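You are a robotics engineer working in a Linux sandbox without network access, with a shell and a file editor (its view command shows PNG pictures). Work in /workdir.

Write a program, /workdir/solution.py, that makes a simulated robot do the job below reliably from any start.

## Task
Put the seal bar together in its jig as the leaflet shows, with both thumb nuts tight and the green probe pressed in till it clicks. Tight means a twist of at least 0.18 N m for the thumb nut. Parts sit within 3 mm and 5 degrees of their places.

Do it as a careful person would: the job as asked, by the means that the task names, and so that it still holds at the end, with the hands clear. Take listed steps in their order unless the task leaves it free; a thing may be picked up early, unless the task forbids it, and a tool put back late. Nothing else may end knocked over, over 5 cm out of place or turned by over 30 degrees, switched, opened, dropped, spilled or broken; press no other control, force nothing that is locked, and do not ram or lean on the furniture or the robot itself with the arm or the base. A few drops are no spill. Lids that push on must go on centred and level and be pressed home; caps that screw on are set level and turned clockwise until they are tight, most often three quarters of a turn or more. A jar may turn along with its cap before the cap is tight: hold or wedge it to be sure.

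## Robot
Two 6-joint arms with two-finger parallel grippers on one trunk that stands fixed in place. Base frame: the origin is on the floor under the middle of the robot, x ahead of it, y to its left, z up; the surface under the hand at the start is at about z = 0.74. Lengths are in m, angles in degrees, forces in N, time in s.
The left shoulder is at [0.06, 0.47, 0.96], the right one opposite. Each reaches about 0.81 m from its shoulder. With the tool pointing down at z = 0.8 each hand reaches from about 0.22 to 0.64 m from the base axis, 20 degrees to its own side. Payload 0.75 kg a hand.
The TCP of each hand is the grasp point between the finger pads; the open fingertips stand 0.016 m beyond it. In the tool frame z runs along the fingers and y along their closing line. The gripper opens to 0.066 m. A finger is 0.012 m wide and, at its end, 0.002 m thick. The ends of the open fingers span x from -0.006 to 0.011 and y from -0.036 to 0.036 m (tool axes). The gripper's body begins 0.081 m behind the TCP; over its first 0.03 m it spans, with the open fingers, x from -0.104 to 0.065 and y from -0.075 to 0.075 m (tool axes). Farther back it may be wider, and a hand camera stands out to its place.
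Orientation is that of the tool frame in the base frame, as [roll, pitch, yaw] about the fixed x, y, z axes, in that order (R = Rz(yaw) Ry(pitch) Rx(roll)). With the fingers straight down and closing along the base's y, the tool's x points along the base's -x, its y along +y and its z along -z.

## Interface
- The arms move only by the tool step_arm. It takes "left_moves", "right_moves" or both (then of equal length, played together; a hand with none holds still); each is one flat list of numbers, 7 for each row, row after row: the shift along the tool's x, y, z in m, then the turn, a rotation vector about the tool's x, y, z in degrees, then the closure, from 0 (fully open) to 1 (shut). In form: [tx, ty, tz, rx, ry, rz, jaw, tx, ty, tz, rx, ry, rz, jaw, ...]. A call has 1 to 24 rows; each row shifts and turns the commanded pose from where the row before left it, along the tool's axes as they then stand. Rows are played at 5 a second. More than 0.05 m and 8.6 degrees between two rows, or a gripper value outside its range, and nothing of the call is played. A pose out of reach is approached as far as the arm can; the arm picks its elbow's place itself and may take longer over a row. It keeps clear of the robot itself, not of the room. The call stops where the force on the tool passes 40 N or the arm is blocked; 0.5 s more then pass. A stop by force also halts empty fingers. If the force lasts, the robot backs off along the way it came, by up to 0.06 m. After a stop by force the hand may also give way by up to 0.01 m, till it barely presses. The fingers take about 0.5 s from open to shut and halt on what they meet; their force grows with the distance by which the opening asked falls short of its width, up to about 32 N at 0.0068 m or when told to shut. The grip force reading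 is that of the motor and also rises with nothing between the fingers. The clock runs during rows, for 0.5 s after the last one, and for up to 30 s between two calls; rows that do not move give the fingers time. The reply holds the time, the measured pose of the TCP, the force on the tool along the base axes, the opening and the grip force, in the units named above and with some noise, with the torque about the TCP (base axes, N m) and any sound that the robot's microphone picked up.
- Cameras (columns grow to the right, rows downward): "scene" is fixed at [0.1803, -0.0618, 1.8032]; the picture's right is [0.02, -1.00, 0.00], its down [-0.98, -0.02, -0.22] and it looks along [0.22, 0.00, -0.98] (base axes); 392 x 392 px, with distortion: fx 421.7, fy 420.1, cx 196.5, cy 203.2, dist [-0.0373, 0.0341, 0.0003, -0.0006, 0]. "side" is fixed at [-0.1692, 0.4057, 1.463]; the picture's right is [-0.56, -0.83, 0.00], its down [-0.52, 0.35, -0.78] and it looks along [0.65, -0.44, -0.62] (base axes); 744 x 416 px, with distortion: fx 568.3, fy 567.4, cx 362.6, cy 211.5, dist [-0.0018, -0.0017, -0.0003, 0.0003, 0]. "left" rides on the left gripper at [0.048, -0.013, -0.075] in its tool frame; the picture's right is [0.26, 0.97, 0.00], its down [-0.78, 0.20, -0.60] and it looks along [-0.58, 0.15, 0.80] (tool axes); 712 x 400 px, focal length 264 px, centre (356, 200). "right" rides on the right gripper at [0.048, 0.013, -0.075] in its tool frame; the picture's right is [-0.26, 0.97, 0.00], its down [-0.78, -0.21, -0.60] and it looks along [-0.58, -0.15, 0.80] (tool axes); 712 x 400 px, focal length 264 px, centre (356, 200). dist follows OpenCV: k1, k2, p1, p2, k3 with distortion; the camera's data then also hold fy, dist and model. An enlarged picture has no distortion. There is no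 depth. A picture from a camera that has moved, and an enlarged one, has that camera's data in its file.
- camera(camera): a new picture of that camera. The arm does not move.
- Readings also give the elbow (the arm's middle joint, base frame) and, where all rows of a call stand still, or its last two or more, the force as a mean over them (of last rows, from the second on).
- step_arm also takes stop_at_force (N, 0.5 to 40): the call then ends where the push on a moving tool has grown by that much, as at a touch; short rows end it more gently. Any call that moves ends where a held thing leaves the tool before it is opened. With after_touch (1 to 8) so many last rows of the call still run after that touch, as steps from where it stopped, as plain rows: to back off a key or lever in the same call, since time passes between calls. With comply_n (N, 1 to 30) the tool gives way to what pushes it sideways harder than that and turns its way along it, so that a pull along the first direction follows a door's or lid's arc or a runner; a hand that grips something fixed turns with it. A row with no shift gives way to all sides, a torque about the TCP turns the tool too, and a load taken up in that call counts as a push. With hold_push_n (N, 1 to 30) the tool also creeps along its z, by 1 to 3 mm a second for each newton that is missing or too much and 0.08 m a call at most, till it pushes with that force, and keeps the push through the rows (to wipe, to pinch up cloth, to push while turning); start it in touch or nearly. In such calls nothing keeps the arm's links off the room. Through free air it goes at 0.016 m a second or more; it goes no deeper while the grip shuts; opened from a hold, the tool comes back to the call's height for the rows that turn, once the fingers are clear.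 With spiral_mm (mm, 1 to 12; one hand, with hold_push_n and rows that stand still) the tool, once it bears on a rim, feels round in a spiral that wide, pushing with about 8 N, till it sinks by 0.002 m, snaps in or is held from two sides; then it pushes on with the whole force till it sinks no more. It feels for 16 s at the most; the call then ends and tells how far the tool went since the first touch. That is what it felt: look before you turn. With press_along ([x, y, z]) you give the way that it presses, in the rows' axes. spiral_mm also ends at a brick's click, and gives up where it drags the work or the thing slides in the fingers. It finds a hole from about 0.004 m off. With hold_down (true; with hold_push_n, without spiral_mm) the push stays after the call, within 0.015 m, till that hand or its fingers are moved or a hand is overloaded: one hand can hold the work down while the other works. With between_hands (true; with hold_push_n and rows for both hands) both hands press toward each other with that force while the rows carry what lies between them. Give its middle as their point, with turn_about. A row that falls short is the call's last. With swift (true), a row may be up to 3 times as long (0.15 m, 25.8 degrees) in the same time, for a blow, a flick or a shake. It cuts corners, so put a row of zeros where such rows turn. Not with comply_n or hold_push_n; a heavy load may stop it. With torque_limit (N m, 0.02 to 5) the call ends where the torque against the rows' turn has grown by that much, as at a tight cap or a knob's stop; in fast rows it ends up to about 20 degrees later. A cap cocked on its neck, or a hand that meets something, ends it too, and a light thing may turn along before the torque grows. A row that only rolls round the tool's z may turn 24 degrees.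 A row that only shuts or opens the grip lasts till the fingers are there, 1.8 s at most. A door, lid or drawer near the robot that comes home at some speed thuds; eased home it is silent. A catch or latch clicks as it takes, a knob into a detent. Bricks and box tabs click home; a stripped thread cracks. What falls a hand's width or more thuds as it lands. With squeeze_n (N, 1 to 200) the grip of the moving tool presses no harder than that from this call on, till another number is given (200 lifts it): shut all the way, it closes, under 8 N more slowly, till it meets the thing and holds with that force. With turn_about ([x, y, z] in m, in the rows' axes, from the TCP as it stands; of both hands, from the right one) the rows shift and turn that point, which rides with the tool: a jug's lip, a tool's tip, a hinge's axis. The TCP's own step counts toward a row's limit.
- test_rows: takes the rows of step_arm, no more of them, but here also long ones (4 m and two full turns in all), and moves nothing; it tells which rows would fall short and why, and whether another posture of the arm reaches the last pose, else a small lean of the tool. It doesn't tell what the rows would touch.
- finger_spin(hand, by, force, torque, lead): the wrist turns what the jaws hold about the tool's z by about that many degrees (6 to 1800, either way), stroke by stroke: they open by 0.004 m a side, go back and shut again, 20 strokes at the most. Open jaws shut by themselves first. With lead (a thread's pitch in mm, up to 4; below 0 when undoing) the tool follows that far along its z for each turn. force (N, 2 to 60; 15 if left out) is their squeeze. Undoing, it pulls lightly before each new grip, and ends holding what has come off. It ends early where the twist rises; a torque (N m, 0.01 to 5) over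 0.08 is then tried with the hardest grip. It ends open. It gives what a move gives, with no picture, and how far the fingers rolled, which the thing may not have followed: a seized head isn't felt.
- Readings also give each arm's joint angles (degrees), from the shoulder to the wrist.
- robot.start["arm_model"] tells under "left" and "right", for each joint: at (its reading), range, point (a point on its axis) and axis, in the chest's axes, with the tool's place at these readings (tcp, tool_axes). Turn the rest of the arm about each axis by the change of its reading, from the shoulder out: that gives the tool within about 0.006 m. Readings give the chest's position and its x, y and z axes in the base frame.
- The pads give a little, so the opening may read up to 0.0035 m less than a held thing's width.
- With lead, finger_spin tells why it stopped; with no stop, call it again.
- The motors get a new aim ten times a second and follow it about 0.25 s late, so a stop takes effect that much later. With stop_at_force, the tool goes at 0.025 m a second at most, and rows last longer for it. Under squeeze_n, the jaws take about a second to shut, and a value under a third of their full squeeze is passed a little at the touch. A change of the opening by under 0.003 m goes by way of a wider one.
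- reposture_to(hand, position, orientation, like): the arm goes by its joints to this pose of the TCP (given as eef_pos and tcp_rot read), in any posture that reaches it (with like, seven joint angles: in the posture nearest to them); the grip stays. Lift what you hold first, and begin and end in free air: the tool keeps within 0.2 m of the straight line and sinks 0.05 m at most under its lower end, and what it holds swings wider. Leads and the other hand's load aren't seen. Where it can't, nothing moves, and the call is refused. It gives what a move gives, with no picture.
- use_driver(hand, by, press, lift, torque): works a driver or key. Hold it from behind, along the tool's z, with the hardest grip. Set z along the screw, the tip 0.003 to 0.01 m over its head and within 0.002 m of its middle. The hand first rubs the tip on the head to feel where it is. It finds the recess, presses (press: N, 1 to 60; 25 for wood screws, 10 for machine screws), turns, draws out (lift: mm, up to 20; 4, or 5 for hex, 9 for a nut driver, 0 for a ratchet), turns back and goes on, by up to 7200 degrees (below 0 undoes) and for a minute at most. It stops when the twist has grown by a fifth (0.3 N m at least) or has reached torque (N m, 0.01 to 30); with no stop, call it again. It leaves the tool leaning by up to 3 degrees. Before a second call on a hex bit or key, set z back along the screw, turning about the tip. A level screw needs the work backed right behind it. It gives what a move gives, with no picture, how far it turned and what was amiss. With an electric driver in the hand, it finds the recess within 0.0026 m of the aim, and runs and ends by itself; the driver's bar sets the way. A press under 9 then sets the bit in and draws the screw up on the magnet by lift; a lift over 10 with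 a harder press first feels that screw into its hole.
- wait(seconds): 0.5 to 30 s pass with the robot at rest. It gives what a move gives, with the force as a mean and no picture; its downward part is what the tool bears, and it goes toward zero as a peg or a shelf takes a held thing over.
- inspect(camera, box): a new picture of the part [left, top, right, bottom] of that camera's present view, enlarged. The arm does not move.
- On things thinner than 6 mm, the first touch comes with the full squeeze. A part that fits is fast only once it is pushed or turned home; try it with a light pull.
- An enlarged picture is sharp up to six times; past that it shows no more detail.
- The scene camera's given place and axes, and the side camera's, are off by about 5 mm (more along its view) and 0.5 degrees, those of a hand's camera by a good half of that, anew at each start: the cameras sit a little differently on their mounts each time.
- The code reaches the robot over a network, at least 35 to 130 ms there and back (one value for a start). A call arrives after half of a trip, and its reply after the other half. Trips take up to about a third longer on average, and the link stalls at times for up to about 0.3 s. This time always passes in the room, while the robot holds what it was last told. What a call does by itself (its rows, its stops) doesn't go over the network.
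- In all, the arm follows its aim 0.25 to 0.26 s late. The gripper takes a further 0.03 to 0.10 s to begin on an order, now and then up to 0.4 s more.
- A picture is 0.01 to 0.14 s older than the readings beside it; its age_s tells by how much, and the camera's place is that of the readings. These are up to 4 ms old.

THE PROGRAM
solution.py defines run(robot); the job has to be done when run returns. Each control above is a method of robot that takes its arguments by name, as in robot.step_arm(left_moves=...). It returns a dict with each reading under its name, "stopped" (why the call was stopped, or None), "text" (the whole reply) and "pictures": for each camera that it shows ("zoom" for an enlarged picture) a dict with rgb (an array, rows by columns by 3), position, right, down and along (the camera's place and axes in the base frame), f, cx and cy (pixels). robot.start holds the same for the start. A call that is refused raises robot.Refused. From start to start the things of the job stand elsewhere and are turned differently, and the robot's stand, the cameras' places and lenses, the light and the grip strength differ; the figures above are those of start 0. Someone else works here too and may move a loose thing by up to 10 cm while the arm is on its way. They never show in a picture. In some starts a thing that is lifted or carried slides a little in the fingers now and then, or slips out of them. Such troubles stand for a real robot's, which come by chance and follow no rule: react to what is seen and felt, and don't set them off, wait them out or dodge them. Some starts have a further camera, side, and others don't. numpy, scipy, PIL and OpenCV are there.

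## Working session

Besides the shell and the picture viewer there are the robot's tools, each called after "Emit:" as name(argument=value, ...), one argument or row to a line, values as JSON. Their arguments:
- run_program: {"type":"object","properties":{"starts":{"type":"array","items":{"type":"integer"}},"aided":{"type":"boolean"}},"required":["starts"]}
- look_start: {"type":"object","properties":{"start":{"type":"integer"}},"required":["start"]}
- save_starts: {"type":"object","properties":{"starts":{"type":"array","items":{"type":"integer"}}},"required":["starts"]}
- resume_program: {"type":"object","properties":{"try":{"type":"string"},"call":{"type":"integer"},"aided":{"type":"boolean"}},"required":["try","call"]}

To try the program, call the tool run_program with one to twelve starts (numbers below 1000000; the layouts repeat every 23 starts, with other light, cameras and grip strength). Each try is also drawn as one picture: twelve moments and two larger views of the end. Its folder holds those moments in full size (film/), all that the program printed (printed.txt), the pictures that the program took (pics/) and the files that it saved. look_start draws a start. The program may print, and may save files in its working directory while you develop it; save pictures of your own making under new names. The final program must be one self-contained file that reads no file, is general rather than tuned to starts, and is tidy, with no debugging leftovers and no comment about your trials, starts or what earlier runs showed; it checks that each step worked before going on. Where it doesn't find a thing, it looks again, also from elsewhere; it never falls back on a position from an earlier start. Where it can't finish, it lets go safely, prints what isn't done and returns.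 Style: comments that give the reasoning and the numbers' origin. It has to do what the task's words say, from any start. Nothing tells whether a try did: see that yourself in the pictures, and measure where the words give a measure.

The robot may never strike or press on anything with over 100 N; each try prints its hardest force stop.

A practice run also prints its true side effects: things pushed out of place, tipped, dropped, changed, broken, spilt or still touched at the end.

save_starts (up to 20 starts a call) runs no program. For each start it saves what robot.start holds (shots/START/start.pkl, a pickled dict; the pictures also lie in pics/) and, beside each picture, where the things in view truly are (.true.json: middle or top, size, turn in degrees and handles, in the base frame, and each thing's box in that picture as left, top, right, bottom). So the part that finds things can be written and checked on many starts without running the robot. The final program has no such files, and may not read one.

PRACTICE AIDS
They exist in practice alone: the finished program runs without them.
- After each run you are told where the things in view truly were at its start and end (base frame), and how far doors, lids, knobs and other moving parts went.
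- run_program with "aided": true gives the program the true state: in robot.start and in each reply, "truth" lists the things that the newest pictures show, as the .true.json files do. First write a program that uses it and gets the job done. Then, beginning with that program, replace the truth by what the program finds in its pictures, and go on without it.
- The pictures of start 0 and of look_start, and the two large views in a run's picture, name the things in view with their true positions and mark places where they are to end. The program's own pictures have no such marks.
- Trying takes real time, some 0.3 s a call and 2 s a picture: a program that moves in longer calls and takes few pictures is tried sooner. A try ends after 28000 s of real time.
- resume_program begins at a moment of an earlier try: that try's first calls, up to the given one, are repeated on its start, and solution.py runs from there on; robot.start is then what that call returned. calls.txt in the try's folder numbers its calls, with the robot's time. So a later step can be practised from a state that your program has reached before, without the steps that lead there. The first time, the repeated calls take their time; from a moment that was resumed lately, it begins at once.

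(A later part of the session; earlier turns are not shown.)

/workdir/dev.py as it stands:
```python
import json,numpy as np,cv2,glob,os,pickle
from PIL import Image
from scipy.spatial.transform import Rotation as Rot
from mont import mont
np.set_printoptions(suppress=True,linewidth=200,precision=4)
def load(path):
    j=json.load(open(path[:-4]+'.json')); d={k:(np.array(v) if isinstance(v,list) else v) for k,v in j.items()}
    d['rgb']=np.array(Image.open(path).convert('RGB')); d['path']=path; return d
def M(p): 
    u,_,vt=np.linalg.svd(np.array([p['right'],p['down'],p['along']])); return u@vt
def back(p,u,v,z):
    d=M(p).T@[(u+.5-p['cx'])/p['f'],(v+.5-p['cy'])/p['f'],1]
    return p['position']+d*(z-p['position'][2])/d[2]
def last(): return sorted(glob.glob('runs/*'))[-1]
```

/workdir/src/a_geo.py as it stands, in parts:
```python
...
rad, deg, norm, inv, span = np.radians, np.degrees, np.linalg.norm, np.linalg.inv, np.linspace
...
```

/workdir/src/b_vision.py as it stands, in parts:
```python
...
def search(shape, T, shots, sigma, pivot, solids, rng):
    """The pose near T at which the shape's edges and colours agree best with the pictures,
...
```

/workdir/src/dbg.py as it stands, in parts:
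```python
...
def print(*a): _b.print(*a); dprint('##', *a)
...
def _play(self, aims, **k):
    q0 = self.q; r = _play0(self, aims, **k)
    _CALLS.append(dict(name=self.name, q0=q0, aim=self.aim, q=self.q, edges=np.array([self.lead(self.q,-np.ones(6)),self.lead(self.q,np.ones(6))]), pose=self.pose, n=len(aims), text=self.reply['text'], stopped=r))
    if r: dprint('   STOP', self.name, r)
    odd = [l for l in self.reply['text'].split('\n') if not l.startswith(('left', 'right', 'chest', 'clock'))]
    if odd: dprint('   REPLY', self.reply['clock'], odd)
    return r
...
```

```bash
cd /workdir; diff bak/src_1430/d_arm.py src/d_arm.py; diff bak/src_1430/f_eyes.py src/f_eyes.py; cat lib.py k4.py
```

```text
86,87d85
<         turned = Rotation.from_euler("xyz", reply[self.name + "_tcp_rot"], degrees=True)
<         self.reading = frame(reply[self.name + "_eef_pos"], turned.as_matrix())
92,95c90,106
<         q = rad(np.delete(reply[self.name + "_joint angles"], 2)) * [self.side, 1, 1, self.side, 1, self.side]
<         J = jacobian(lambda x: links(x, self.side)[2], q)
<         noise = np.diag(spread(0.05, 0.03) ** 2) / rad(0.03) ** 2
<         self.q = q + J.T @ np.linalg.solve(J @ J.T + noise, offset(links(q, self.side)[2], self.reading))
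---
>         self.q = rad(np.delete(reply[self.name + "_joint angles"], 2)) * [self.side, 1, 1, self.side, 1, self.side]
>         self.refine(self.reading, 0.03)
> 
>     @property
>     def reading(self):
>         turned = Rotation.from_euler("xyz", self.reply[self.name + "_tcp_rot"], degrees=True)
>         return frame(self.reply[self.name + "_eef_pos"], turned.as_matrix())
> 
>     def refine(self, reading, doubt):
>         """Fit the joints, known to so many degrees, to a reading of the TCP's pose."""
>         J = jacobian(lambda q: links(q, self.side)[2], self.q)
>         noise = np.diag(spread(0.05, 0.03) ** 2) / rad(doubt) ** 2
>         self.q = self.q + J.T @ np.linalg.solve(J @ J.T + noise, offset(links(self.q, self.side)[2], reading))
> 
>     def track(self, picture):
>         """The joints creep at rest; the place given with the hand's picture tells how far."""
>         self.refine(camera_pose(picture) @ inv(self.given_mount), 0.2)
122c133
<         self.sightings.append((self.q, true_pose, np.linalg.inv(cov)))
---
>         self.sightings.append((self.q, true_pose @ self.mount, inv(cov)))
125c136
<             for q, seen, weight in self.sightings:
---
>             for q, camera, weight in self.sightings:
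128,129c139,140
<                 pull += J.T @ weight @ offset(self.pose_at(q), seen)
<             self.doubt = np.linalg.inv(information)
---
>                 pull += J.T @ weight @ offset(self.pose_at(q), camera @ inv(self.mount))
>             self.doubt = inv(information)
132,135d142
<     def camera_at(self, given):
<         """The true pose of the hand's camera, from the one given with its picture."""
<         return self.pose @ inv(self.reading) @ given @ inv(self.given_mount) @ self.mount
< 
185,187c192,200
<     def follow(self, path, pace=20, free=True, **options):
<         """Go through joint positions at pace mm a row.  What a free move falls short by corrects
<         the leads; but joints also stick and slip by chance, so only a part of it is believed."""
---
>     def per_newton(self, q):
>         """The change of the aims that pushes straight down with 1 N.  Aiming lower would also push
>         sideways, where the arm is stiffer; so each joint gets its share."""
>         return -jacobian(self.pose_at, q)[2] / STIFFNESS
> 
>     def follow(self, path, pace=20, free=True, bear=0, **options):
>         """Go through joint positions at pace mm a row, on the way bearing down with so many newtons.
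>         What a free move falls short by corrects the leads; but joints also stick and slip by
>         chance, so only a part of it is believed."""
192c205,206
<         stopped = self.play(np.vstack([aims, aims[-1]]), **options)
---
>         lower = [bear * self.per_newton(q) for q in qs[1:]] if bear else 0
>         stopped = self.play(np.vstack([aims + lower, aims[-1]]), **options)
254,258c268,270
<         """Push straight down with so many newtons more.  Aiming lower would also push sideways,
<         where the arm is stiffer; so each joint gets its share, and drift off the line is undone."""
<         J = jacobian(self.pose_at, self.q)
<         drift = offset(self.pose, line) * [1, 1, 0, 1, 1, 1]
<         return self.play(np.array([self.aim - force * J[2] / STIFFNESS + 0.7 * np.linalg.solve(J, drift)] * 2))
---
>         """Push straight down with so many newtons more, and undo any drift off the line."""
>         drift = np.linalg.solve(jacobian(self.pose_at, self.q), offset(self.pose, line) * [1, 1, 0, 1, 1, 1])
>         return self.play(np.array([self.aim + force * self.per_newton(self.q) + 0.7 * drift] * 2))
11c11
<         self.tint = {}
---
>         self.tint, self.rng = {}, np.random.default_rng(0)
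24d23
<         pose = self.pose(camera)
26c25
<             pose = self.arms[camera].camera_at(camera_pose(picture))
---
>             self.arms[camera].track(picture)
28c27
<         return Shot(picture, pose, self.tint[camera], screens)
---
>         return Shot(picture, self.pose(camera), self.tint[camera], screens)
71c70
<         if fit.share > 0.75:
---
>         if fit.share > 0.8:
74c73
<         return fit.share > 0.75
---
>         return fit.share > 0.8
76c75
<     def sight(self, arm, stack, bar, load=(), detail=None):
---
>     def sight(self, arm, stack, bar, load=(), detail=None, guide=None):
78c77,78
<         tied to the bar: one of the whole and one of the detail; none if it can't make the bar out."""
---
>         tied to the bar and last to the guide, a piece of it: one of the whole and one of the
>         detail; none if it can't make the bar out."""
87a88,91
>         if guide:
>             fit = match_edges(guide, bar, bar, shots[-1:], spread(0.6, 0.01), bar[:3, 3],
>                               stack.solids_at(bar) + load, (1.5, 1, 0.7, 0.5))
>             shots[-1].pose = bar @ inv(fit.pose) @ shots[-1].pose
110c114
<         return min(np.random.default_rng(0).permutation(poses)[:70], key=doubt)
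---
>         return min(self.rng.permutation(poses)[:90], key=doubt)
from dev import *
for f in ('a_geo','b_vision','c_shapes','d_arm','e_bench','f_eyes','g_plan','h_job'):
    if os.path.exists(f'/workdir/src/{f}.py'): exec(open(f'/workdir/src/{f}.py').read())
def campose(p): return frame(p['position'],M(p).T)
def overlay(shot,items,solids=(),im=None,col=(255,0,0)):
    im=shot.rgb.astype(np.uint8).copy() if im is None else im
    for shape,T in items:
        e=shape.outline(apply(inv(T),shot.pose[:3,3])); P=apply(T,e[:,:3]); P=P[shot.sees(P,list(solids)+shape.solids_at(T))]
        for u in shot.pixels(P)[0]: cv2.circle(im,tuple(np.round(u*16).astype(int)),13,col,-1,cv2.LINE_AA,4)
    return im
def wire(shot,solids,im=None,col=(0,255,0)):
    im=shot.rgb.astype(np.uint8).copy() if im is None else im
    for s in solids:
        uv,z=shot.pixels(s.corners)
        if (z>.005).all(): cv2.polylines(im,[cv2.convexHull(np.clip(uv,-5000,5000).round().astype(np.int32))],True,col,1,cv2.LINE_AA)
    return im
def mount(s):
    R=np.array([[-.2542*s,.9672,0],[-.7766,-.2032*s,-.5963],[-.5764,-.1527*s,.8028]]);u,_,vt=np.linalg.svd(R)
    return frame([.0489-.0035,.0121*s,-.0744],(u@vt).T)
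def shape_of(n):
    v=globals()[n]; return getattr(v,'shape',v)
class Run:
    def __init__(s,d):
        d='runs/'+d
        s.d=d; s.log,s.calls=pickle.load(open(d+'/log.pkl','rb')); s.files=sorted(glob.glob(d+'/pics/*_zoom.png'),key=lambda f:int(os.path.basename(f).split('_')[0]))[-len(s.log):]
    def shot(s,i,pose=None):
        l=s.log[i]; x=Shot(load(s.files[i]),l['pose'] if pose is None else pose,l['tint']); x.screens=[Solid(*c) for c in l['screens']]; return x
    def show(s,i,screens=False):
        l=s.log[i]; x=s.shot(i); im=x.rgb.astype(np.uint8).copy()
        for f in l['fits']:
            x.pose=f['pose']
            if f['name']!='?': im=overlay(x,[(shape_of(f['name']),f['T'])],[Solid(*c) for c in f['solids']],im)
        if screens: im=wire(x,[c.at(x.pose) for c in x.screens],im)
        cv2.putText(im,str(i),(3,14),0,.5,(255,255,0)); return im
def cp(path):
    import io,zlib
    class U(pickle.Unpickler):
        def persistent_load(s,k): return None if k=='robot' else np.zeros((*eval(k[3:]),3),np.uint8) if k.startswith('rgb') else globals()[k]
    return U(io.BytesIO(zlib.decompress(open(glob.glob('runs/'+path+'*.bin')[0],'rb').read()))).load()[0]
def dprint(*a): print(*a)
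def relief_im(g,c,half=150,scale=3):
    i,j=cells(np.array(c)); h=g.heights[max(0,i-half):i+half,max(0,j-half):j+half]
    im=cv2.applyColorMap(np.clip((h-TABLE)/.06*255,0,255).astype(np.uint8),cv2.COLORMAP_JET)[...,::-1]
    return cv2.resize(np.ascontiguousarray(im[::-1,::-1]),None,fx=scale,fy=scale,interpolation=0)
from lib import *
import re,sys
np.set_printoptions(suppress=True,linewidth=200,precision=1)
log,calls=pickle.load(open('runs/'+sys.argv[1]+'/log.pkl','rb'))
a,b=float(sys.argv[2]),float(sys.argv[3])
for c in calls:
    t=float(re.search(r'clock: ([\d.]+)',c['text']).group(1))
    if a<=t<=b:
        n=c['name']; g=lambda k: re.search(n+'_'+k+r': (.*)',c['text']).group(1)
        print(t,n,c['n'],c['pose'][:3,3]*1e3,c['pose'][:3,2]*10,deg(c['aim']-c['q']),g('contact_force'),g('moment'),g('finger_gap'),g('finger_force'),c['stopped'] or '', [l for l in c['text'].split('\n') if 'heard' in l])
```

```bash
cd /workdir; ls runs/023_start2 runs/023_start2/* | head -40; cat runs/023_start2/printed.txt; tail -5 runs/023_start2/calls.txt; for s in 0 10 11 19 1 2 4 5 7 8 9 12; do echo $s; grep TIPS runs/023_start$s/dbg.txt | uniq; done; cat k6.py
```

```text
runs/023_start2/calls.txt
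runs/023_start2/dbg.txt
runs/023_start2/film.png
runs/023_start2/printed.txt
runs/023_start2/solution.py

runs/023_start2:
calls.txt
dbg.txt
film
film.png
pics
printed.txt
solution.py

runs/023_start2/film:
00_0s.png
01_15s.png
02_23s.png
03_39s.png
04_54s.png
05_63s.png
06_74s.png
07_80s.png
08_93s.png
09_112s.png
10_120s.png
11_130s.png

runs/023_start2/pics:
000_left.json
000_left.png
000_right.json
000_right.png
000_scene.json
000_scene.png
000_side.json
000_side.png
004_zoom.json
004_zoom.png
68 127.8 s inspect
69 128.4 s inspect
70 129.0 s inspect
71 129.2 s inspect
72 129.7 s inspect
0
TIPS left True [-6.7144  2.2255  4.0964]
TIPS right True [-6.7487 -3.746   4.3866]
10
TIPS left True [-1.7195 -0.7922 -4.502 ]
TIPS right True [-1.2517 -2.7223  0.8029]
11
TIPS left True [-3.8858 -1.7586  0.3214]
TIPS right True [-6.2434 -0.9221  1.1891]
19
TIPS left True [-8.2586 -0.4998  3.5217]
TIPS right True [-6.2373 -0.9436  4.8884]
1
TIPS left True [-6.6673  3.5002  2.5313]
TIPS right True [ 1.1284  0.5592 -0.7049]
2
TIPS left True [-3.9715  0.2602 -0.0335]
TIPS right True [-6.9412  1.2273  2.4094]
4
TIPS left True [-3.7376  1.0527 -0.2605]
TIPS right True [-4.2957 -1.1159  1.4919]
5
TIPS left True [-6.5479  1.9048  3.0879]
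TIPS right True [-2.8537 -0.7814  5.1106]
7
TIPS left True [-5.4899 -2.5127  1.0425]
TIPS right True [-4.8027 -0.6007 -0.4163]
8
TIPS left True [-2.9678  1.9423  1.8609]
TIPS right True [-5.0734 -1.3191  1.5674]
9
TIPS left True [-7.0768  2.9638  2.9842]
TIPS right True [-3.8346 -1.3708  4.2367]
12
TIPS left True [-6.5801 -1.0274  0.6225]
TIPS right True [-6.5218 -2.5292  0.6399]
from lib import *
import time
ims=[]
for st,c,kind in ((0,'cp_trouble_377',PLATE),(10,'cp_trouble_918',PROBE)):
    job=cp(f'022_start{st}/'+c); r=Run(f'022_start{st}')
    i=max(i for i,l in enumerate(r.log) if any(f['name']=='RACK' for f in l['fits'])); shots=[r.shot(k) for k in range(i-3,i+1)]
    job.fixtures={}
    for shape in RACK,STAND:
        t=time.time(); fits=[locate(shape,g,shots,spread((3,3,.1),(.1,.1,3))) for g in candidates(shape,frame(),shots,range(0,180,4),3)]
        print([(f.found,round(f.share,2),((f.pose-job.bar)[:2,3]*1e3).round()) for f in fits],time.time()-t); job.fixtures[shape]=max(fits,key=lambda f:f.found).pose
    p=[p for p in job.loose if p.kind is kind][0]; p.pose=on_bench(kind,p.pose,ray_up(shots[0],p.pose))
    job.bench,job.free=relief(shots,job.bar,job.solids())
    ims.append(relief_im(job.ground(),p.pose[:3,3],110,2.5))
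    g=job.ground(p)
    for arm in job.arms:
        m,t=rate(arm,kind,kind.grips,p.pose,g,kind.width+6*MM,kind.shallower); print(arm.name,np.isfinite(m).sum(),m.max())
    t=time.time()
    try:
        m,_=job.plan([p],job.bar@kind.seats[0],True); print(m.arm.name,m.mark,m.target[:3,3],time.time()-t)
    except Trouble as e: print(e,time.time()-t)
mont(ims,'v/a.png',3,.8)
```

```bash
cd /workdir; dmesg 2>/dev/null | tail -12; free -m; cat /sys/fs/cgroup/memory.events 2>/dev/null; for s in 0 5 7 9; do echo "== $s"; grep -v "fit \|sink\|stroke \|push\|SURVEY\|TIPS" runs/023_start$s/dbg.txt | cut -c1-200 | head -70; done
```

```text
               total        used        free      shared  buff/cache   available
Mem:            3984         358        3593          13         268        3625
Swap:              0           0           0
== 0
MOVE nut right 32 [ 0.4  -0.01  0.74] [  39.   64.   48.   -6.   36. -164.] [-0.0039 -0.0023  0.0202  1.    ]
   at pick [ 1.5 -0.6  1.5  0.  -0.1  0. ] 2.2
   gap 0.0268 held [-8.5924 -1.2951 20.2257]
   place mark [18.6695] raised 0.0
CHECKPOINT left7 123 clock 208.0
MOVE heater left 19 direct [-10.  53.  72. -47.  57. -72.] [-0.      0.0096  0.0115  1.    ]
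   at pick [-0.6 -0.5  0.5  0.1  0.1 -0. ] -0.9
   gap 0.0115 held [-0.6976 -0.6047 15.0314]
   place mark [4.0765] raised 6.97989872489202
   STOP left stopped in row 5 (left hand): the arm was blocked (hand on something outside); the commanded pose is now the measured one
   REPLY 272.9 ['stops so far: 1', 'stopped in row 5 (left hand): the arm was blocked (hand on something outside); the commanded pose is now the measured one']
## While fitting the heater: stopped in row 5 (left hand): the arm was blocked (hand on something outside); the commanded pose is now the measured one
CHECKPOINT trouble 154 clock 272.9
   REPLY 274.1 ['stops so far: 1']
   REPLY 279.6 ['stops so far: 1']
   place mark [11.6232] raised 0.033982877675753365
   REPLY 298.4 ['stops so far: 1']
   REPLY 300.6 ['stops so far: 1']
   REPLY 301.6 ['stops so far: 1']
   REPLY 302.8 ['stops so far: 1']
   REPLY 304.0 ['stops so far: 1']
   REPLY 305.4 ['stops so far: 1']
   REPLY 306.6 ['stops so far: 1']
   REPLY 307.8 ['stops so far: 1']
   REPLY 308.6 ['stops so far: 1']
   REPLY 310.2 ['stops so far: 1']
   REPLY 312.2 ['stops so far: 1']
   REPLY 314.6 ['stops so far: 1']
   REPLY 315.4 ['stops so far: 1']
   REPLY 317.4 ['stops so far: 1']
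   REPLY 319.4 ['stops so far: 1']
   REPLY 321.4 ['stops so far: 1']
   REPLY 334.3 ['stops so far: 1']
   REPLY 351.5 ['stops so far: 1']
MOVE heater right 28 direct [39. 45. 83. 27. 51. 85.] [ 0.     -0.0046  0.0127  1.    ]
   REPLY 353.4 ['stops so far: 1']
   REPLY 354.4 ['stops so far: 1']
   REPLY 355.9 ['stops so far: 1']
   REPLY 356.7 ['stops so far: 1']
   at pick [ 1.4  0.1  0.3 -0.2 -0.2  0. ] -0.5
   REPLY 358.5 ['stops so far: 1']
   gap 0.0114 held [ 0.5798 -1.2919 14.0136]
   STOP right stopped in row 7 (right hand): the held thing left the tool; the commanded pose is now the measured one
   REPLY 360.8 ['stops so far: 1', 'stopped in row 7 (right hand): the held thing left the tool; the commanded pose is now the measured one']
## While fitting the heater: stopped in row 7 (right hand): the held thing left the tool; the commanded pose is now the measured one
CHECKPOINT trouble 199 clock 360.8
   REPLY 361.7 ['stops so far: 1']
   REPLY 363.4 ['stops so far: 1']
   REPLY 365.4 ['stops so far: 1']
   REPLY 367.4 ['stops so far: 1']
   REPLY 371.5 ['stops so far: 1']
   REPLY 388.5 ['stops so far: 1']
MOVE heater right 28 direct [39. 44. 85. 27. 50. 86.] [-0.     -0.0046  0.0127  1.    ]
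   REPLY 390.6 ['stops so far: 1']
   REPLY 392.6 ['stops so far: 1']
   REPLY 393.6 ['stops so far: 1']
   REPLY 394.6 ['stops so far: 1']
   REPLY 395.4 ['stops so far: 1']
   at pick [ 0.4  0.2 -0.3  0.1 -0.  -0.2] 0.5
   REPLY 397.2 ['stops so far: 1']
   gap 0.0112 held [ 0.1065 -0.4954 13.2424]
   REPLY 399.2 ['stops so far: 1']
   place mark [7.0642] raised 4.415123254133291
   REPLY 405.8 ['stops so far: 1']
   REPLY 415.2 ['stops so far: 1']
   REPLY 416.0 ['stops so far: 1']
   REPLY 417.0 ['stops so far: 1']
   REPLY 418.0 ['stops so far: 1']
   REPLY 418.8 ['stops so far: 1']
   over [ 1.6  1.5 25.3  0.1 -0.   0.5]
== 5
CHECKPOINT left7 71 clock 115.6
MOVE heater left 36 [ 0.46   -0.01    0.7473] [-12.  51.  70. -38.  58. -85.] [-0.      0.0066  0.0125  1.    ]
   at pick [ 1.2  0.4 -0.3  0.1 -0.2  0.2] -2.2
   gap 0.0116 held [ 0.5117  1.2222 14.0926]
   place mark [18.5472] raised 0.0
MOVE heater right 22 direct [ 45.  54.  64.  17.  48. 121.] [-0.     -0.0046  0.0127  1.    ]
   at pick [-0.5  0.3  0.1 -0.   0.1 -0. ] -0.5
   gap 0.0115 held [-0.3001  0.5702 13.5678]
   place mark [4.4204] raised 7.972080816345595
   over [-1.8  2.4 20.7 -0.2  0.   0.7]
   over [-2.4 -1.1 13.8 -0.7  0.  -0.6]
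CHECKPOINT heater_over 146 clock 263.1
## While fitting the heater: a move is out of reach
CHECKPOINT trouble 146 clock 263.1
   place mark [4.7204] raised 2.32671325971634
MOVE heater left 34 [ 0.46   -0.01    0.7473] [-12.  55.  64. -39.  50. -80.] [-0.0026  0.0066  0.0122  1.    ]
   at pick [-1.5  0.2  1.1  0.   0.5 -0.2] -0.6
   gap 0.0112 held [-0.4592 -1.3871 15.4649]
   place mark [18.5168] raised 0.0
MOVE heater right 22 direct [ 45.  54.  65.  17.  47. 122.] [ 0.     -0.0046  0.0127  1.    ]
   at pick [-0.7 -0.7 -0.2 -0.2  0.3 -0.4] -0.6
   gap 0.0114 held [ 0.7755  0.7196 13.6436]
   place mark [0.1691] raised 8.316477653418918
   over [-1.4  1.7 19.6 -2.3 -0.  -0.8]
   over [-2.3  1.1 14.5  0.2  0.  -0. ]
CHECKPOINT heater_over 247 clock 425.2
## While fitting the heater: a move is out of reach
CHECKPOINT trouble 247 clock 425.2
   place mark [17.4955] raised 0.0
   STOP right stopped in row 14 (right hand): the force on the tool passed its limit at 40 N (the readings are from after the stop); the commanded pose is now the measured one
   REPLY 437.6 ['stops so far: 1, the hardest at 40 N', 'stopped in row 14 (right hand): the force on the tool passed its limit at 40 N (the readings are from after the stop); the commanded pose is no
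## While fitting the heater: stopped in row 14 (right hand): the force on the tool passed its limit at 40 N (the readings are from after the stop); the commanded pose is now the measured one
CHECKPOINT trouble 251 clock 437.6
   place mark [17.4955] raised 0.0
   REPLY 445.5 ['stops so far: 1, the hardest at 40 N']
   REPLY 446.9 ['stops so far: 1, the hardest at 40 N']
   REPLY 448.1 ['stops so far: 1, the hardest at 40 N']
   REPLY 449.2 ['stops so far: 1, the hardest at 40 N']
   REPLY 450.4 ['stops so far: 1, the hardest at 40 N']
   REPLY 451.6 ['stops so far: 1, the hardest at 40 N']
   REPLY 452.7 ['stops so far: 1, the hardest at 40 N']
   REPLY 453.7 ['stops so far: 1, the hardest at 40 N']
   REPLY 454.9 ['stops so far: 1, the hardest at 40 N']
   REPLY 456.0 ['stops so far: 1, the hardest at 40 N']
   REPLY 456.8 ['stops so far: 1, the hardest at 40 N']
   REPLY 458.4 ['stops so far: 1, the hardest at 40 N']
   REPLY 460.3 ['stops so far: 1, the hardest at 40 N']
   REPLY 462.7 ['stops so far: 1, the hardest at 40 N']
   REPLY 463.5 ['stops so far: 1, the hardest at 40 N']
   REPLY 465.1 ['stops so far: 1, the hardest at 40 N']
   REPLY 467.0 ['stops so far: 1, the hardest at 40 N']
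   REPLY 469.4 ['stops so far: 1, the hardest at 40 N']
   REPLY 473.4 ['stops so far: 1, the hardest at 40 N']
   REPLY 491.0 ['stops so far: 1, the hardest at 40 N']
MOVE heater right 22 direct [10. 53. 66. 21. 58. 86.] [ 0.     -0.0046  0.0127  1.    ]
   REPLY 493.0 ['stops so far: 1, the hardest at 40 N']
   REPLY 494.2 ['stops so far: 1, the hardest at 40 N']
   REPLY 496.2 ['stops so far: 1, the hardest at 40 N']
   REPLY 497.0 ['stops so far: 1, the hardest at 40 N']
   at pick [-0.6 -0.3 -0.8 -0.  -0.2 -0.1] -2.4
   REPLY 498.8 ['stops so far: 1, the hardest at 40 N']
   gap 0.0116 held [ 0.5608  0.5111 12.9291]
   REPLY 500.7 ['stops so far: 1, the hardest at 40 N']
   place mark [0.8587] raised 7.8283478276679475
   REPLY 508.6 ['stops so far: 1, the hardest at 40 N']
   REPLY 517.3 ['stops so far: 1, the hardest at 40 N']
   REPLY 518.1 ['stops so far: 1, the hardest at 40 N']
   REPLY 519.5 ['stops so far: 1, the hardest at 40 N']
   REPLY 520.9 ['stops so far: 1, the hardest at 40 N']
   REPLY 522.1 ['stops so far: 1, the hardest at 40 N']
== 7
CHECKPOINT left7 72 clock 116.5
MOVE heater left 19 direct [-11.  52.  72. -45.  57. -76.] [-0.      0.0086  0.0119  1.    ]
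   at pick [ 0.5  0.4 -1.3  0.1 -0.3  0.1] -2.6
   gap 0.0113 held [ 1.0555  0.5658 13.8859]
   place mark [-0.7382] raised 8.760400943623626
   over [ 2.2  0.5 21.5  2.5 -0.   0.4]
   over [ 0.5  2.2 13.3  0.7 -0.   0. ]
CHECKPOINT heater_over 115 clock 191.3
## While fitting the heater: a move is out of reach
CHECKPOINT trouble 115 clock 191.3
   place mark [9.3719] raised 2.8982852078673904
MOVE heater right 27 direct [44. 49. 76. 24. 56. 83.] [ 0.     -0.0046  0.0127  1.    ]
   at pick [-1.   0.5 -0.7  0.   0.2 -0. ] -1.1
   gap 0.0115 held [-0.6402  0.6487 12.6138]
   place mark [9.0038] raised 6.204430076928058
   over [-0.3  1.6 22.  -0.8  0.  -0.7]
   over [-1.4  0.9 16.2  0.2  0.   0.4]
CHECKPOINT heater_over 181 clock 302.0
   CAUGHT 8.359062120851469
   before release [-2.7  1.6  7.1 -0.2 -0.   0.3]
   before release [-0.4  1.5  8.   0.3 -0.  -0.2]
   before release [-2.   0.7  8.4  0.4  0.   0.1]
   before release [-2.6  0.4  8.5 -0.   0.   0.1]
   place mark [8.4981] raised 6.319284084404853
   over [-2.3  0.3 21.4 -1.8  0.   0.2]
   over [-1.6  0.7 16.4  0.3 -0.  -0. ]
CHECKPOINT heater_over 251 clock 370.1
   before release [-1.5  2.1  7.  -0.1  0.  -0.2]
   before release [-1.5  1.7  7.3 -0.   0.   0.5]
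   before release [-1.8  1.2  7.7  0.2  0.  -0.1]
   before release [-1.5  0.6  8.4 -0.2  0.  -0.4]
SEATED heater [-0.2  0.6  0.2  0.1  0.   0. ] 0.7
CHECKPOINT left6 314 clock 424.8
MOVE heater left 24 direct [ -9.  46.  90. -60.  53. -59.] [-0.      0.0106  0.011   1.    ]
   at pick [-0.6 -0.8  1.  -0.3  0.2 -0.1] -0.5
   gap 0.0112 held [-1.355  -0.6334 15.4069]
   place mark [9.3251] raised 4.234866066917031
   over [ 0.2  1.6 21.6  1.3 -0.  -0.1]
   over [ 1.   0.3 18.1  0.2  0.   0.3]
CHECKPOINT heater_over 359 clock 490.1
   CAUGHT 10.96163084760271
   CAUGHT 10.674537813838203
   CAUGHT 10.259237836333313
   CAUGHT 9.98696464413673
   CAUGHT 8.85525223755157
   CAUGHT 10.96611947059678
   CAUGHT 11.125532232968638
   CAUGHT 10.091734006787977
   CAUGHT 8.67362620951251
   CAUGHT 7.743823851097842
   before release [-0.5 -4.4  7.1 -0.9 -0.  -0.8]
   before release [-2.1 -3.6  9.4 -0.6 -0.  -0.3]
   STOP left stopped in row 2 (left hand): the force on the tool passed its limit at 40 N (the readings are from after the stop); the commanded pose is now the measured one
   REPLY 654.9 ['stops so far: 1, the hardest at 40 N', 'stopped in row 2 (left hand): the force on the tool passed its limit at 40 N (the readings are from after the stop); the commanded pose is now 
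## While fitting the heater: stopped in row 2 (left hand): the force on the tool passed its limit at 40 N (the readings are from after the stop); the commanded pose is now the measured one
CHECKPOINT trouble 514 clock 654.9
   REPLY 656.7 ['stops so far: 1, the hardest at 40 N']
   REPLY 662.1 ['stops so far: 1, the hardest at 40 N']
   place mark [5.6913] raised 1.0536359832781228
   REPLY 681.4 ['stops so far: 1, the hardest at 40 N']
## While fitting the heater: a move is out of reach
CHECKPOINT trouble 521 clock 681.4
   REPLY 692.7 ['stops so far: 1, the hardest at 40 N']
   REPLY 694.3 ['stops so far: 1, the hardest at 40 N']
   REPLY 695.4 ['stops so far: 1, the hardest at 40 N']
   REPLY 697.0 ['stops so far: 1, the hardest at 40 N']
   REPLY 698.2 ['stops so far: 1, the hardest at 40 N']
   REPLY 699.4 ['stops so far: 1, the hardest at 40 N']
   REPLY 700.6 ['stops so far: 1, the hardest at 40 N']
   REPLY 701.8 ['stops so far: 1, the hardest at 40 N']
== 9
CHECKPOINT left7 74 clock 120.0
MOVE heater left 19 direct [-11.  45.  90. -53.  51. -63.] [0.     0.0096 0.0115 1.    ]
   at pick [-0.3 -1.1  1.8 -0.1 -0.1 -0.1] -0.3
   gap 0.0117 held [-2.001  -0.2468 15.5987]
   place mark [4.7383] raised 6.290695668324409
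   STOP left stopped in row 19 (left hand): the force on the tool passed its limit at 40 N (the readings are from after the stop); the commanded pose is now the measured one
   REPLY 173.3 ['stops so far: 1, the hardest at 40 N', 'stopped in row 19 (left hand): the force on the tool passed its limit at 40 N (the readings are from after the stop); the commanded pose is now
## While fitting the heater: stopped in row 19 (left hand): the force on the tool passed its limit at 40 N (the readings are from after the stop); the commanded pose is now the measured one
CHECKPOINT trouble 97 clock 173.3
   place mark [18.5364] raised 0.0
   REPLY 180.5 ['stops so far: 1, the hardest at 40 N']
   REPLY 181.9 ['stops so far: 1, the hardest at 40 N']
   REPLY 183.1 ['stops so far: 1, the hardest at 40 N']
   REPLY 184.3 ['stops so far: 1, the hardest at 40 N']
   REPLY 185.5 ['stops so far: 1, the hardest at 40 N']
   REPLY 186.7 ['stops so far: 1, the hardest at 40 N']
   REPLY 187.9 ['stops so far: 1, the hardest at 40 N']
   REPLY 189.1 ['stops so far: 1, the hardest at 40 N']
   REPLY 190.4 ['stops so far: 1, the hardest at 40 N']
   REPLY 191.2 ['stops so far: 1, the hardest at 40 N']
   REPLY 192.9 ['stops so far: 1, the hardest at 40 N']
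   REPLY 194.9 ['stops so far: 1, the hardest at 40 N']
   REPLY 197.3 ['stops so far: 1, the hardest at 40 N']
   REPLY 198.3 ['stops so far: 1, the hardest at 40 N']
   REPLY 199.9 ['stops so far: 1, the hardest at 40 N']
   REPLY 201.9 ['stops so far: 1, the hardest at 40 N']
   REPLY 203.9 ['stops so far: 1, the hardest at 40 N']
   REPLY 207.9 ['stops so far: 1, the hardest at 40 N']
   REPLY 227.3 ['stops so far: 1, the hardest at 40 N']
MOVE heater right 28 direct [ 47.  49.  74.  21.  42. 129.] [-0.     -0.0046  0.0127  1.    ]
   REPLY 229.1 ['stops so far: 1, the hardest at 40 N']
   REPLY 230.7 ['stops so far: 1, the hardest at 40 N']
   REPLY 231.7 ['stops so far: 1, the hardest at 40 N']
   REPLY 232.5 ['stops so far: 1, the hardest at 40 N']
   at pick [-0.1  0.3 -0.  -0.2  0.1  0. ] -0.2
   REPLY 234.2 ['stops so far: 1, the hardest at 40 N']
   gap 0.0115 held [-0.2037  0.1345 13.4332]
   REPLY 236.2 ['stops so far: 1, the hardest at 40 N']
   place mark [10.2994] raised 5.8839593389333755
   REPLY 242.7 ['stops so far: 1, the hardest at 40 N']
   REPLY 251.8 ['stops so far: 1, the hardest at 40 N']
   REPLY 252.6 ['stops so far: 1, the hardest at 40 N']
   REPLY 253.6 ['stops so far: 1, the hardest at 40 N']
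   REPLY 254.5 ['stops so far: 1, the hardest at 40 N']
   REPLY 255.3 ['stops so far: 1, the hardest at 40 N']
   over [-0.2  1.1 20.9 -1.  -0.  -0. ]
   REPLY 257.3 ['stops so far: 1, the hardest at 40 N']
   REPLY 258.3 ['stops so far: 1, the hardest at 40 N']
   REPLY 259.3 ['stops so far: 1, the hardest at 40 N']
   REPLY 260.3 ['stops so far: 1, the hardest at 40 N']
   REPLY 261.3 ['stops so far: 1, the hardest at 40 N']
   REPLY 262.1 ['stops so far: 1, the hardest at 40 N']
   over [ 0.5 -0.3 16.5 -0.  -0.   0. ]
CHECKPOINT heater_over 159 clock 262.1
   REPLY 264.4 ['stops so far: 1, the hardest at 40 N']
   REPLY 265.4 ['stops so far: 1, the hardest at 40 N']
   REPLY 266.4 ['stops so far: 1, the hardest at 40 N']
   REPLY 267.4 ['stops so far: 1, the hardest at 40 N']
   REPLY 268.3 ['stops so far: 1, the hardest at 40 N']
   REPLY 269.3 ['stops so far: 1, the hardest at 40 N']
   REPLY 270.3 ['stops so far: 1, the hardest at 40 N']
   REPLY 271.3 ['stops so far: 1, the hardest at 40 N']
   REPLY 272.3 ['stops so far: 1, the hardest at 40 N']
   REPLY 273.3 ['stops so far: 1, the hardest at 40 N']
   REPLY 274.5 ['stops so far: 1, the hardest at 40 N']
   REPLY 275.7 ['stops so far: 1, the hardest at 40 N']
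   REPLY 276.9 ['stops so far: 1, the hardest at 40 N']
   REPLY 278.1 ['stops so far: 1, the hardest at 40 N']
   REPLY 279.2 ['stops so far: 1, the hardest at 40 N']
   REPLY 280.4 ['stops so far: 1, the hardest at 40 N']
```

```bash
cd /workdir; sed -i "s/('left', 'right', 'chest', 'clock'))\]/('left', 'right', 'chest', 'clock', 'stop'))]/" src/dbg.py; cat > f.sh <<'E'
#!/bin/bash
grep -v "fit \|sink\|stroke \|push\|SURVEY\|TIPS\|REPLY.*stops so far\|  from " runs/$1/dbg.txt | cut -c1-${2:-150}
E
chmod +x f.sh; for s in 0 10 11 19 1 4 5 7 8 9 12; do echo "== $s"; grep -A1 "STOP" runs/023_start$s/dbg.txt | grep REPLY | grep -v "torque\|twist" | cut -c1-200; done; python3 k4.py 023_start0 255 280; python3 k4.py 023_start9 155 180
```

```text
== 0
   REPLY 272.9 ['stops so far: 1', 'stopped in row 5 (left hand): the arm was blocked (hand on something outside); the commanded pose is now the measured one']
   REPLY 360.8 ['stops so far: 1', 'stopped in row 7 (right hand): the held thing left the tool; the commanded pose is now the measured one']
== 10
   REPLY 1751.8 ['stopped in row 9 (left hand): the held thing left the tool; the commanded pose is now the measured one']
== 11
== 19
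   REPLY 549.4 ['stopped in row 8 (left hand): the held thing left the tool; the commanded pose is now the measured one']
   REPLY 695.0 ['stopped in row 10 (left hand): the held thing left the tool; the commanded pose is now the measured one']
== 1
== 4
== 5
   REPLY 437.6 ['stops so far: 1, the hardest at 40 N', 'stopped in row 14 (right hand): the force on the tool passed its limit at 40 N (the readings are from after the stop); the commanded pose is no
   REPLY 651.6 ['stops so far: 2, the hardest at 40 N', 'stopped in row 16 (right hand): the arm was blocked (hand on something outside); the commanded pose is now the measured one']
   REPLY 863.1 ['stops so far: 3, the hardest at 40 N', 'stopped in row 12 (right hand): the force on the tool passed its limit at 40 N (the readings are from after the stop); the commanded pose is no
   REPLY 864.5 ['stops so far: 4, the hardest at 40 N', 'stopped in row 4 (right hand): the force on the tool passed its limit at 40 N (the readings are from after the stop); the commanded pose is now
   REPLY 866.4 ['stops so far: 5, the hardest at 40 N', 'stopped in row 6 (right hand): the force on the tool passed its limit at 40 N (the readings are from after the stop); the commanded pose is now
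== 7
   REPLY 654.9 ['stops so far: 1, the hardest at 40 N', 'stopped in row 2 (left hand): the force on the tool passed its limit at 40 N (the readings are from after the stop); the commanded pose is now 
   REPLY 1340.2 ['stops so far: 2, the hardest at 40 N', 'stopped in row 3 (right hand): the arm was blocked; the commanded pose is now the measured one']
== 8
   REPLY 638.7 ['stopped in row 1 (left hand): the held thing left the tool; the commanded pose is now the measured one']
   REPLY 770.2 ['stopped in row 17 (left hand): the held thing left the tool; the commanded pose is now the measured one']
== 9
   REPLY 173.3 ['stops so far: 1, the hardest at 40 N', 'stopped in row 19 (left hand): the force on the tool passed its limit at 40 N (the readings are from after the stop); the commanded pose is now
   REPLY 474.8 ['stops so far: 2, the hardest at 40 N', 'stopped in row 3 (left hand): the arm was blocked (hand on something outside); the commanded pose is now the measured one']
== 12
259.0 left 33 [561.6 -24.4 799.6] [ 2.7 -6.2 -7.3] [-2.9 -0.3  0.5 -1.6 -1.   0.3] [-8.3, 13.7, 1.8] [-0.03, 0.07, -0.31] 0.0115 31.6  []
267.1 right 30 [413.9 -46.1 894.5] [ 7.   1.5 -7. ] [ 0.   0.5  0.  -1.2 -0.6  1.2] [-2.8, -7.0, 1.2] [-0.1, 0.03, -0.06] 0.0656 0.0  []
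267.9 right 1 [414.6 -46.1 895.3] [ 7.   1.5 -6.9] [-0.2 -0.4  0.3 -0.6 -0.4  0.7] [1.5, 2.0, -0.1] [0.01, 0.05, 0.08] 0.0656 0.0  []
269.5 left 5 [562.5 -25.6 798.7] [ 2.7 -6.1 -7.4] [-5.  -0.6  1.  -2.6 -1.   0.6] [-6.7, 19.1, 3.7] [-0.11, 0.11, -0.47] 0.0115 32.0  []
271.1 left 5 [563.4 -27.  799.3] [ 2.8 -6.2 -7.4] [-6.4 -1.5  1.5 -3.  -0.7  0.6] [12.1, 7.2, -1.0] [-0.01, 0.11, -0.68] 0.0115 32.2  []
272.9 left 5 [563.9 -26.5 800.1] [ 2.8 -6.2 -7.3] [0. 0. 0. 0. 0. 0.] [3.7, -3.4, -1.3] [0.07, 0.11, -0.04] 0.0115 31.8 stopped in row 5 (left hand): the arm was blocked (hand on something outside); the commanded pose is now the measured one []
274.1 left 2 [562.7 -26.7 800.6] [ 2.8 -6.2 -7.3] [-4.6 -2.3  0.7 -2.   0.2  0.5] [20.0, -3.5, -9.6] [-0.26, -0.14, -0.37] 0.0115 31.2  []
279.6 right 24 [ 267.8 -472.3 1028. ] [ -0.1  -0.1 -10. ] [-0.3  0.3  0.3 -0.6 -0.5 -0.2] [5.2, 0.8, 2.5] [-0.05, -0.08, -0.07] 0.0656 0.1  []
158.2 left 17 [507.1 272.  822.8] [ 0.  -6.4 -7.7] [-0.2  0.1 -0.   0.4 -0.6 -0.1] [-7.1, 1.2, 2.3] [0.02, 0.06, -0.13] 0.0244 0.0  []
160.2 left 5 [507.7 251.7 792.3] [ 0.  -6.4 -7.7] [-0.1  0.   0.3  0.1 -0.6  0.7] [-5.4, 1.3, 2.7] [-0.01, 0.09, -0.05] 0.0244 0.0  []
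162.1 left 7 [507.8 251.4 775.4] [ 0.1 -6.4 -7.6] [ 0.2  0.6  0.3  0.3 -0.5  0.3] [0.4, 0.0, 2.0] [0.03, 0.09, -0.06] 0.0244 0.0  []
163.1 left 2 [507.1 251.8 774.3] [ 0.  -6.4 -7.6] [ 0.5  0.5 -0.   0.4 -0.2  0. ] [-2.5, 0.1, 2.0] [0.0, -0.12, 0.01] 0.0244 0.0  []
164.1 left 2 [506.7 251.6 773.1] [ 0.  -6.4 -7.6] [ 0.6  0.5 -0.1  0.2 -0.2  0.2] [-4.7, 1.0, 2.7] [-0.02, -0.13, -0.01] 0.0244 0.1  []
164.9 left 1 [506.6 251.4 773.2] [ 0.  -6.5 -7.6] [ 0.2 -0.4  0.3  0.5 -0.4  0.2] [0.0, 0.4, -0.3] [0.15, -0.04, 0.08] 0.0244 0.1  []
166.7 left 5 [507.  251.6 773.1] [ 0.  -6.4 -7.6] [ 0.2 -0.4  0.3  0.5 -0.3  0.2] [3.7, 0.5, 0.4] [-0.09, 0.09, -0.06] 0.0117 26.1  []
168.7 left 7 [505.7 252.2 795. ] [-0.  -6.4 -7.7] [ 0.2 -1.5  0.7  0.3 -0.3 -0.2] [5.9, -0.6, -5.5] [0.01, -0.11, 0.08] 0.0117 26.3  []
173.3 left 33 [554.  139.5 778.9] [ 1.1 -5.6 -8.2] [0. 0. 0. 0. 0. 0.] [8.6, -4.9, -2.0] [0.05, -0.09, 0.19] 0.0118 26.2 stopped in row 19 (left hand): the force on the tool passed its limit at 40 N (the readings are from after the stop); the commanded pose is now the measured one []
```

```bash
cd /workdir; python3 k4.py 023_start0 240 260; grep -B8 -m1 STOP runs/023_start0/dbg.txt | cut -c1-180;  grep -B8 -m1 STOP runs/023_start9/dbg.txt | cut -c1-180; python3 - <<'E'
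from lib import *
import re
log,calls=pickle.load(open('runs/023_start9/log.pkl','rb'))
np.set_printoptions(suppress=True,linewidth=200,precision=1)
for c in calls:
    t=float(re.search(r'clock: ([\d.]+)',c['text']).group(1))
    if 166<t<181: print(t,deg(c['q0']),deg(c['q']),deg(c['aim']))
log,calls=pickle.load(open('runs/023_start0/log.pkl','rb'))
for c in calls:
    t=float(re.search(r'clock: ([\d.]+)',c['text']).group(1))
    if 240<t<275: print(t,deg(c['q0']),deg(c['q']),deg(c['aim']))
E
```

```text
240.6 left 33 [574.  253.9 821.2] [-0.1 -6.4 -7.7] [-0.3 -0.   0.2  0.1 -0.4 -0.1] [-9.2, 1.7, 1.8] [0.04, 0.03, -0.15] 0.0243 0.0  []
242.4 left 5 [577.  240.1 793.7] [-0.  -6.4 -7.7] [-0.2 -0.1  0.8 -0.5 -0.8  0.9] [-7.5, 1.9, 2.9] [0.05, 0.09, -0.07] 0.0243 0.1  []
243.4 left 2 [577.6 240.4 793.8] [ 0.  -6.4 -7.7] [ 0.3 -1.7  1.4 -0.4 -0.9  0.9] [10.3, -2.2, -4.0] [0.05, 0.07, -0.01] 0.0243 0.0  []
244.4 left 2 [576.6 240.4 793.2] [ 0.  -6.4 -7.7] [ 0.3 -1.6  1.4 -0.4 -0.8  0.9] [10.7, -2.9, -2.8] [-0.01, 0.1, -0.05] 0.0243 0.1  []
246.4 left 7 [576.1 241.  772.8] [ 0.  -6.4 -7.7] [ 0.1  0.   0.5 -0.6 -0.7  1.1] [-10.1, 1.0, 2.4] [0.0, 0.12, -0.03] 0.0243 0.1  []
247.2 left 1 [575.8 240.9 772.9] [-0.  -6.4 -7.7] [ 0.  -0.9  1.  -0.1 -0.7  0.5] [-2.0, 0.4, -0.9] [-0.03, -0.13, 0.0] 0.0243 0.0  []
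249.0 left 5 [576.1 240.9 772.9] [ 0.  -6.4 -7.7] [ 0.1 -0.9  1.  -0.1 -0.5  0.5] [5.3, 0.5, 0.9] [-0.08, 0.16, -0.05] 0.0115 31.9  []
250.9 left 7 [573.7 241.5 796.4] [-0.  -6.4 -7.7] [ 0.  -1.6  0.8  0.  -0.3 -0. ] [10.1, -2.4, -5.9] [0.0, -0.17, 0.01] 0.0115 31.9  []
259.0 left 33 [561.6 -24.4 799.6] [ 2.7 -6.2 -7.3] [-2.9 -0.3  0.5 -1.6 -1.   0.3] [-8.3, 13.7, 1.8] [-0.03, 0.07, -0.31] 0.0115 31.6  []
SURVEY [('heater', [-6.0, 276.0, 20.0]), ('heater', [48.0, 276.0, 20.0]), ('clamp', [-160.0, 197.0, -0.0]), ('plate', [-73.0, -377.0, 7.0]), ('nut', [-170.0, -115.0, -0.0]), ('nut'
   fit HEATER [('left', 68)] 110 0.71 moved [ 2.4 -0.2  0.9] [-0.1 -0.   0.1] sd [0.  0.4 0.2 0.5 0.7 0.1]
MOVE heater left 19 direct [-10.  53.  72. -47.  57. -72.] [-0.      0.0096  0.0115  1.    ]
   at pick [-0.6 -0.5  0.5  0.1  0.1 -0. ] -0.9
   gap 0.0115 held [-0.6976 -0.6047 15.0314]
   fit HEATER [('left', 69)] 25 0.93 moved [-0.4  0.4  0.4] [-0.2 -0.6 -0. ] sd [1.7 0.2 1.6 1.1 2.  1. ]
   place mark [4.0765] raised 6.97989872489202
   fit HEATER [('left', 70)] 24 0.92 moved [ 0.3 -0.1 -0.2] [ 0.2  1.1 -0.2] sd [1.8 0.2 1.6 1.1 2.3 1. ]
   STOP left stopped in row 5 (left hand): the arm was blocked (hand on something outside); the commanded pose is now the measured one
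   fit PROBE [('scene', 56)] 133 0.64 moved [-0.9 -1.5 -0. ] [0.  0.  0.3] sd [0.1 0.1 0.1 0.1 0.1 0.1]
SURVEY [('heater', [48.0, 277.0, 20.0]), ('heater', [-6.0, 277.0, 20.0]), ('clamp', [-112.0, 285.0, -0.0]), ('plate', [-139.0, -204.0, 5.0]), ('nut', [58.0, -150.0, 0.0]), ('nut', 
   fit HEATER [('left', 57)] 97 0.64 moved [ 0.6 -0.5  0. ] [-0.1 -0.   0. ] sd [0.  0.4 0.3 0.6 0.7 0.1]
MOVE heater left 19 direct [-11.  45.  90. -53.  51. -63.] [0.     0.0096 0.0115 1.    ]
   at pick [-0.3 -1.1  1.8 -0.1 -0.1 -0.1] -0.3
   gap 0.0117 held [-2.001  -0.2468 15.5987]
   fit HEATER [('left', 58)] 27 1.0 moved [-0.   0.4 -0. ] [-0.2 -0.3 -0. ] sd [1.7 0.2 1.6 1.1 2.1 1. ]
   place mark [4.7383] raised 6.290695668324409
   STOP left stopped in row 19 (left hand): the force on the tool passed its limit at 40 N (the readings are from after the stop); the commanded pose is now the measured one
166.7 [-11.5  44.6  89.9 -52.7  51.1 -63.4] [-11.5  44.6  89.9 -52.7  51.  -63.4] [-11.3  44.2  90.2 -52.2  50.7 -63.2]
168.7 [-11.5  44.6  89.9 -52.7  51.  -63.4] [-11.5  41.7  90.3 -50.6  52.8 -66.1] [-11.3  40.2  91.  -50.3  52.5 -66.3]
173.3 [-11.5  41.7  90.3 -50.6  52.8 -66.1] [-24.6  52.8  68.5 -39.9  44.8 -85.2] [-24.6  52.8  68.5 -39.9  44.8 -85.2]
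180.5 [-24.6  52.8  68.5 -39.9  44.8 -85.2] [-44.1  45.7  83.9 -54.2  32.8 -89.7] [-44.3  46.8  82.9 -55.2  32.6 -89.3]
240.6 [  2.6 -28.1 123.5  -0.   84.7   2.7] [ -9.   46.8  74.  -44.9  61.7 -74.7] [ -9.2  46.8  74.3 -44.8  61.3 -74.8]
242.4 [ -8.9  46.8  74.  -44.8  61.6 -74.8] [-10.5  50.7  72.1 -45.9  59.3 -74.4] [-10.7  50.6  72.9 -46.4  58.4 -73.6]
243.4 [-10.5  50.7  72.1 -45.9  59.3 -74.4] [-10.4  50.7  72.3 -46.3  59.  -74. ] [-10.1  49.   73.7 -46.7  58.2 -73.1]
244.4 [-10.4  50.7  72.3 -46.3  59.  -74. ] [-10.4  50.6  72.6 -46.4  58.9 -73.8] [-10.1  48.9  74.  -46.9  58.1 -72.9]
246.4 [-10.4  50.6  72.6 -46.4  58.9 -73.8] [-10.4  52.9  72.5 -47.3  57.4 -72.1] [-10.2  52.9  73.  -47.8  56.7 -71. ]
247.2 [-10.4  52.9  72.5 -47.3  57.4 -72.1] [-10.4  52.9  72.5 -47.3  57.5 -72.1] [-10.3  52.   73.5 -47.4  56.8 -71.5]
249.0 [-10.4  52.9  72.5 -47.3  57.5 -72.1] [-10.4  52.9  72.5 -47.3  57.4 -72. ] [-10.3  52.   73.5 -47.4  56.8 -71.5]
250.9 [-10.4  52.9  72.5 -47.3  57.4 -72. ] [-10.4  49.8  73.4 -46.   59.1 -73.9] [-10.4  48.2  74.2 -46.   58.8 -74. ]
259.0 [-10.4  49.8  73.3 -45.9  59.  -74. ] [ -39.2   62.2   48.6  -32.2   34.5 -102.1] [ -42.1   61.9   49.1  -33.8   33.5 -101.8]
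267.1 [  0.9 -27.2 123.7   2.7  83.9   3.3] [ 61.   29.6  92.  -55.6  40.   90.9] [ 61.   30.   92.  -56.8  39.4  92.1]
267.9 [ 61.   29.6  92.  -55.6  40.   90.9] [ 61.   29.6  92.  -56.1  40.   91. ] [ 60.8  29.2  92.3 -56.7  39.6  91.7]
269.5 [ -39.2   62.1   48.8  -31.9   34.4 -102.4] [ -39.4   63.    46.9  -30.2   35.6 -104.4] [ -44.4   62.4   47.9  -32.7   34.6 -103.8]
271.1 [ -39.4   63.    46.9  -30.2   35.6 -104.4] [ -39.5   63.    47.1  -30.6   34.7 -103.7] [ -45.9   61.4   48.6  -33.6   34.  -103.1]
272.9 [ -39.5   63.    47.1  -30.6   34.7 -103.7] [ -39.4   62.7   47.6  -31.2   34.3 -103.3] [ -39.4   62.7   47.6  -31.2   34.3 -103.3]
274.1 [ -39.4   62.7   47.6  -31.2   34.3 -103.3] [ -39.6   62.4   48.3  -31.1   33.8 -103.7] [ -44.1   60.1   49.   -33.1   33.9 -103.3]
```

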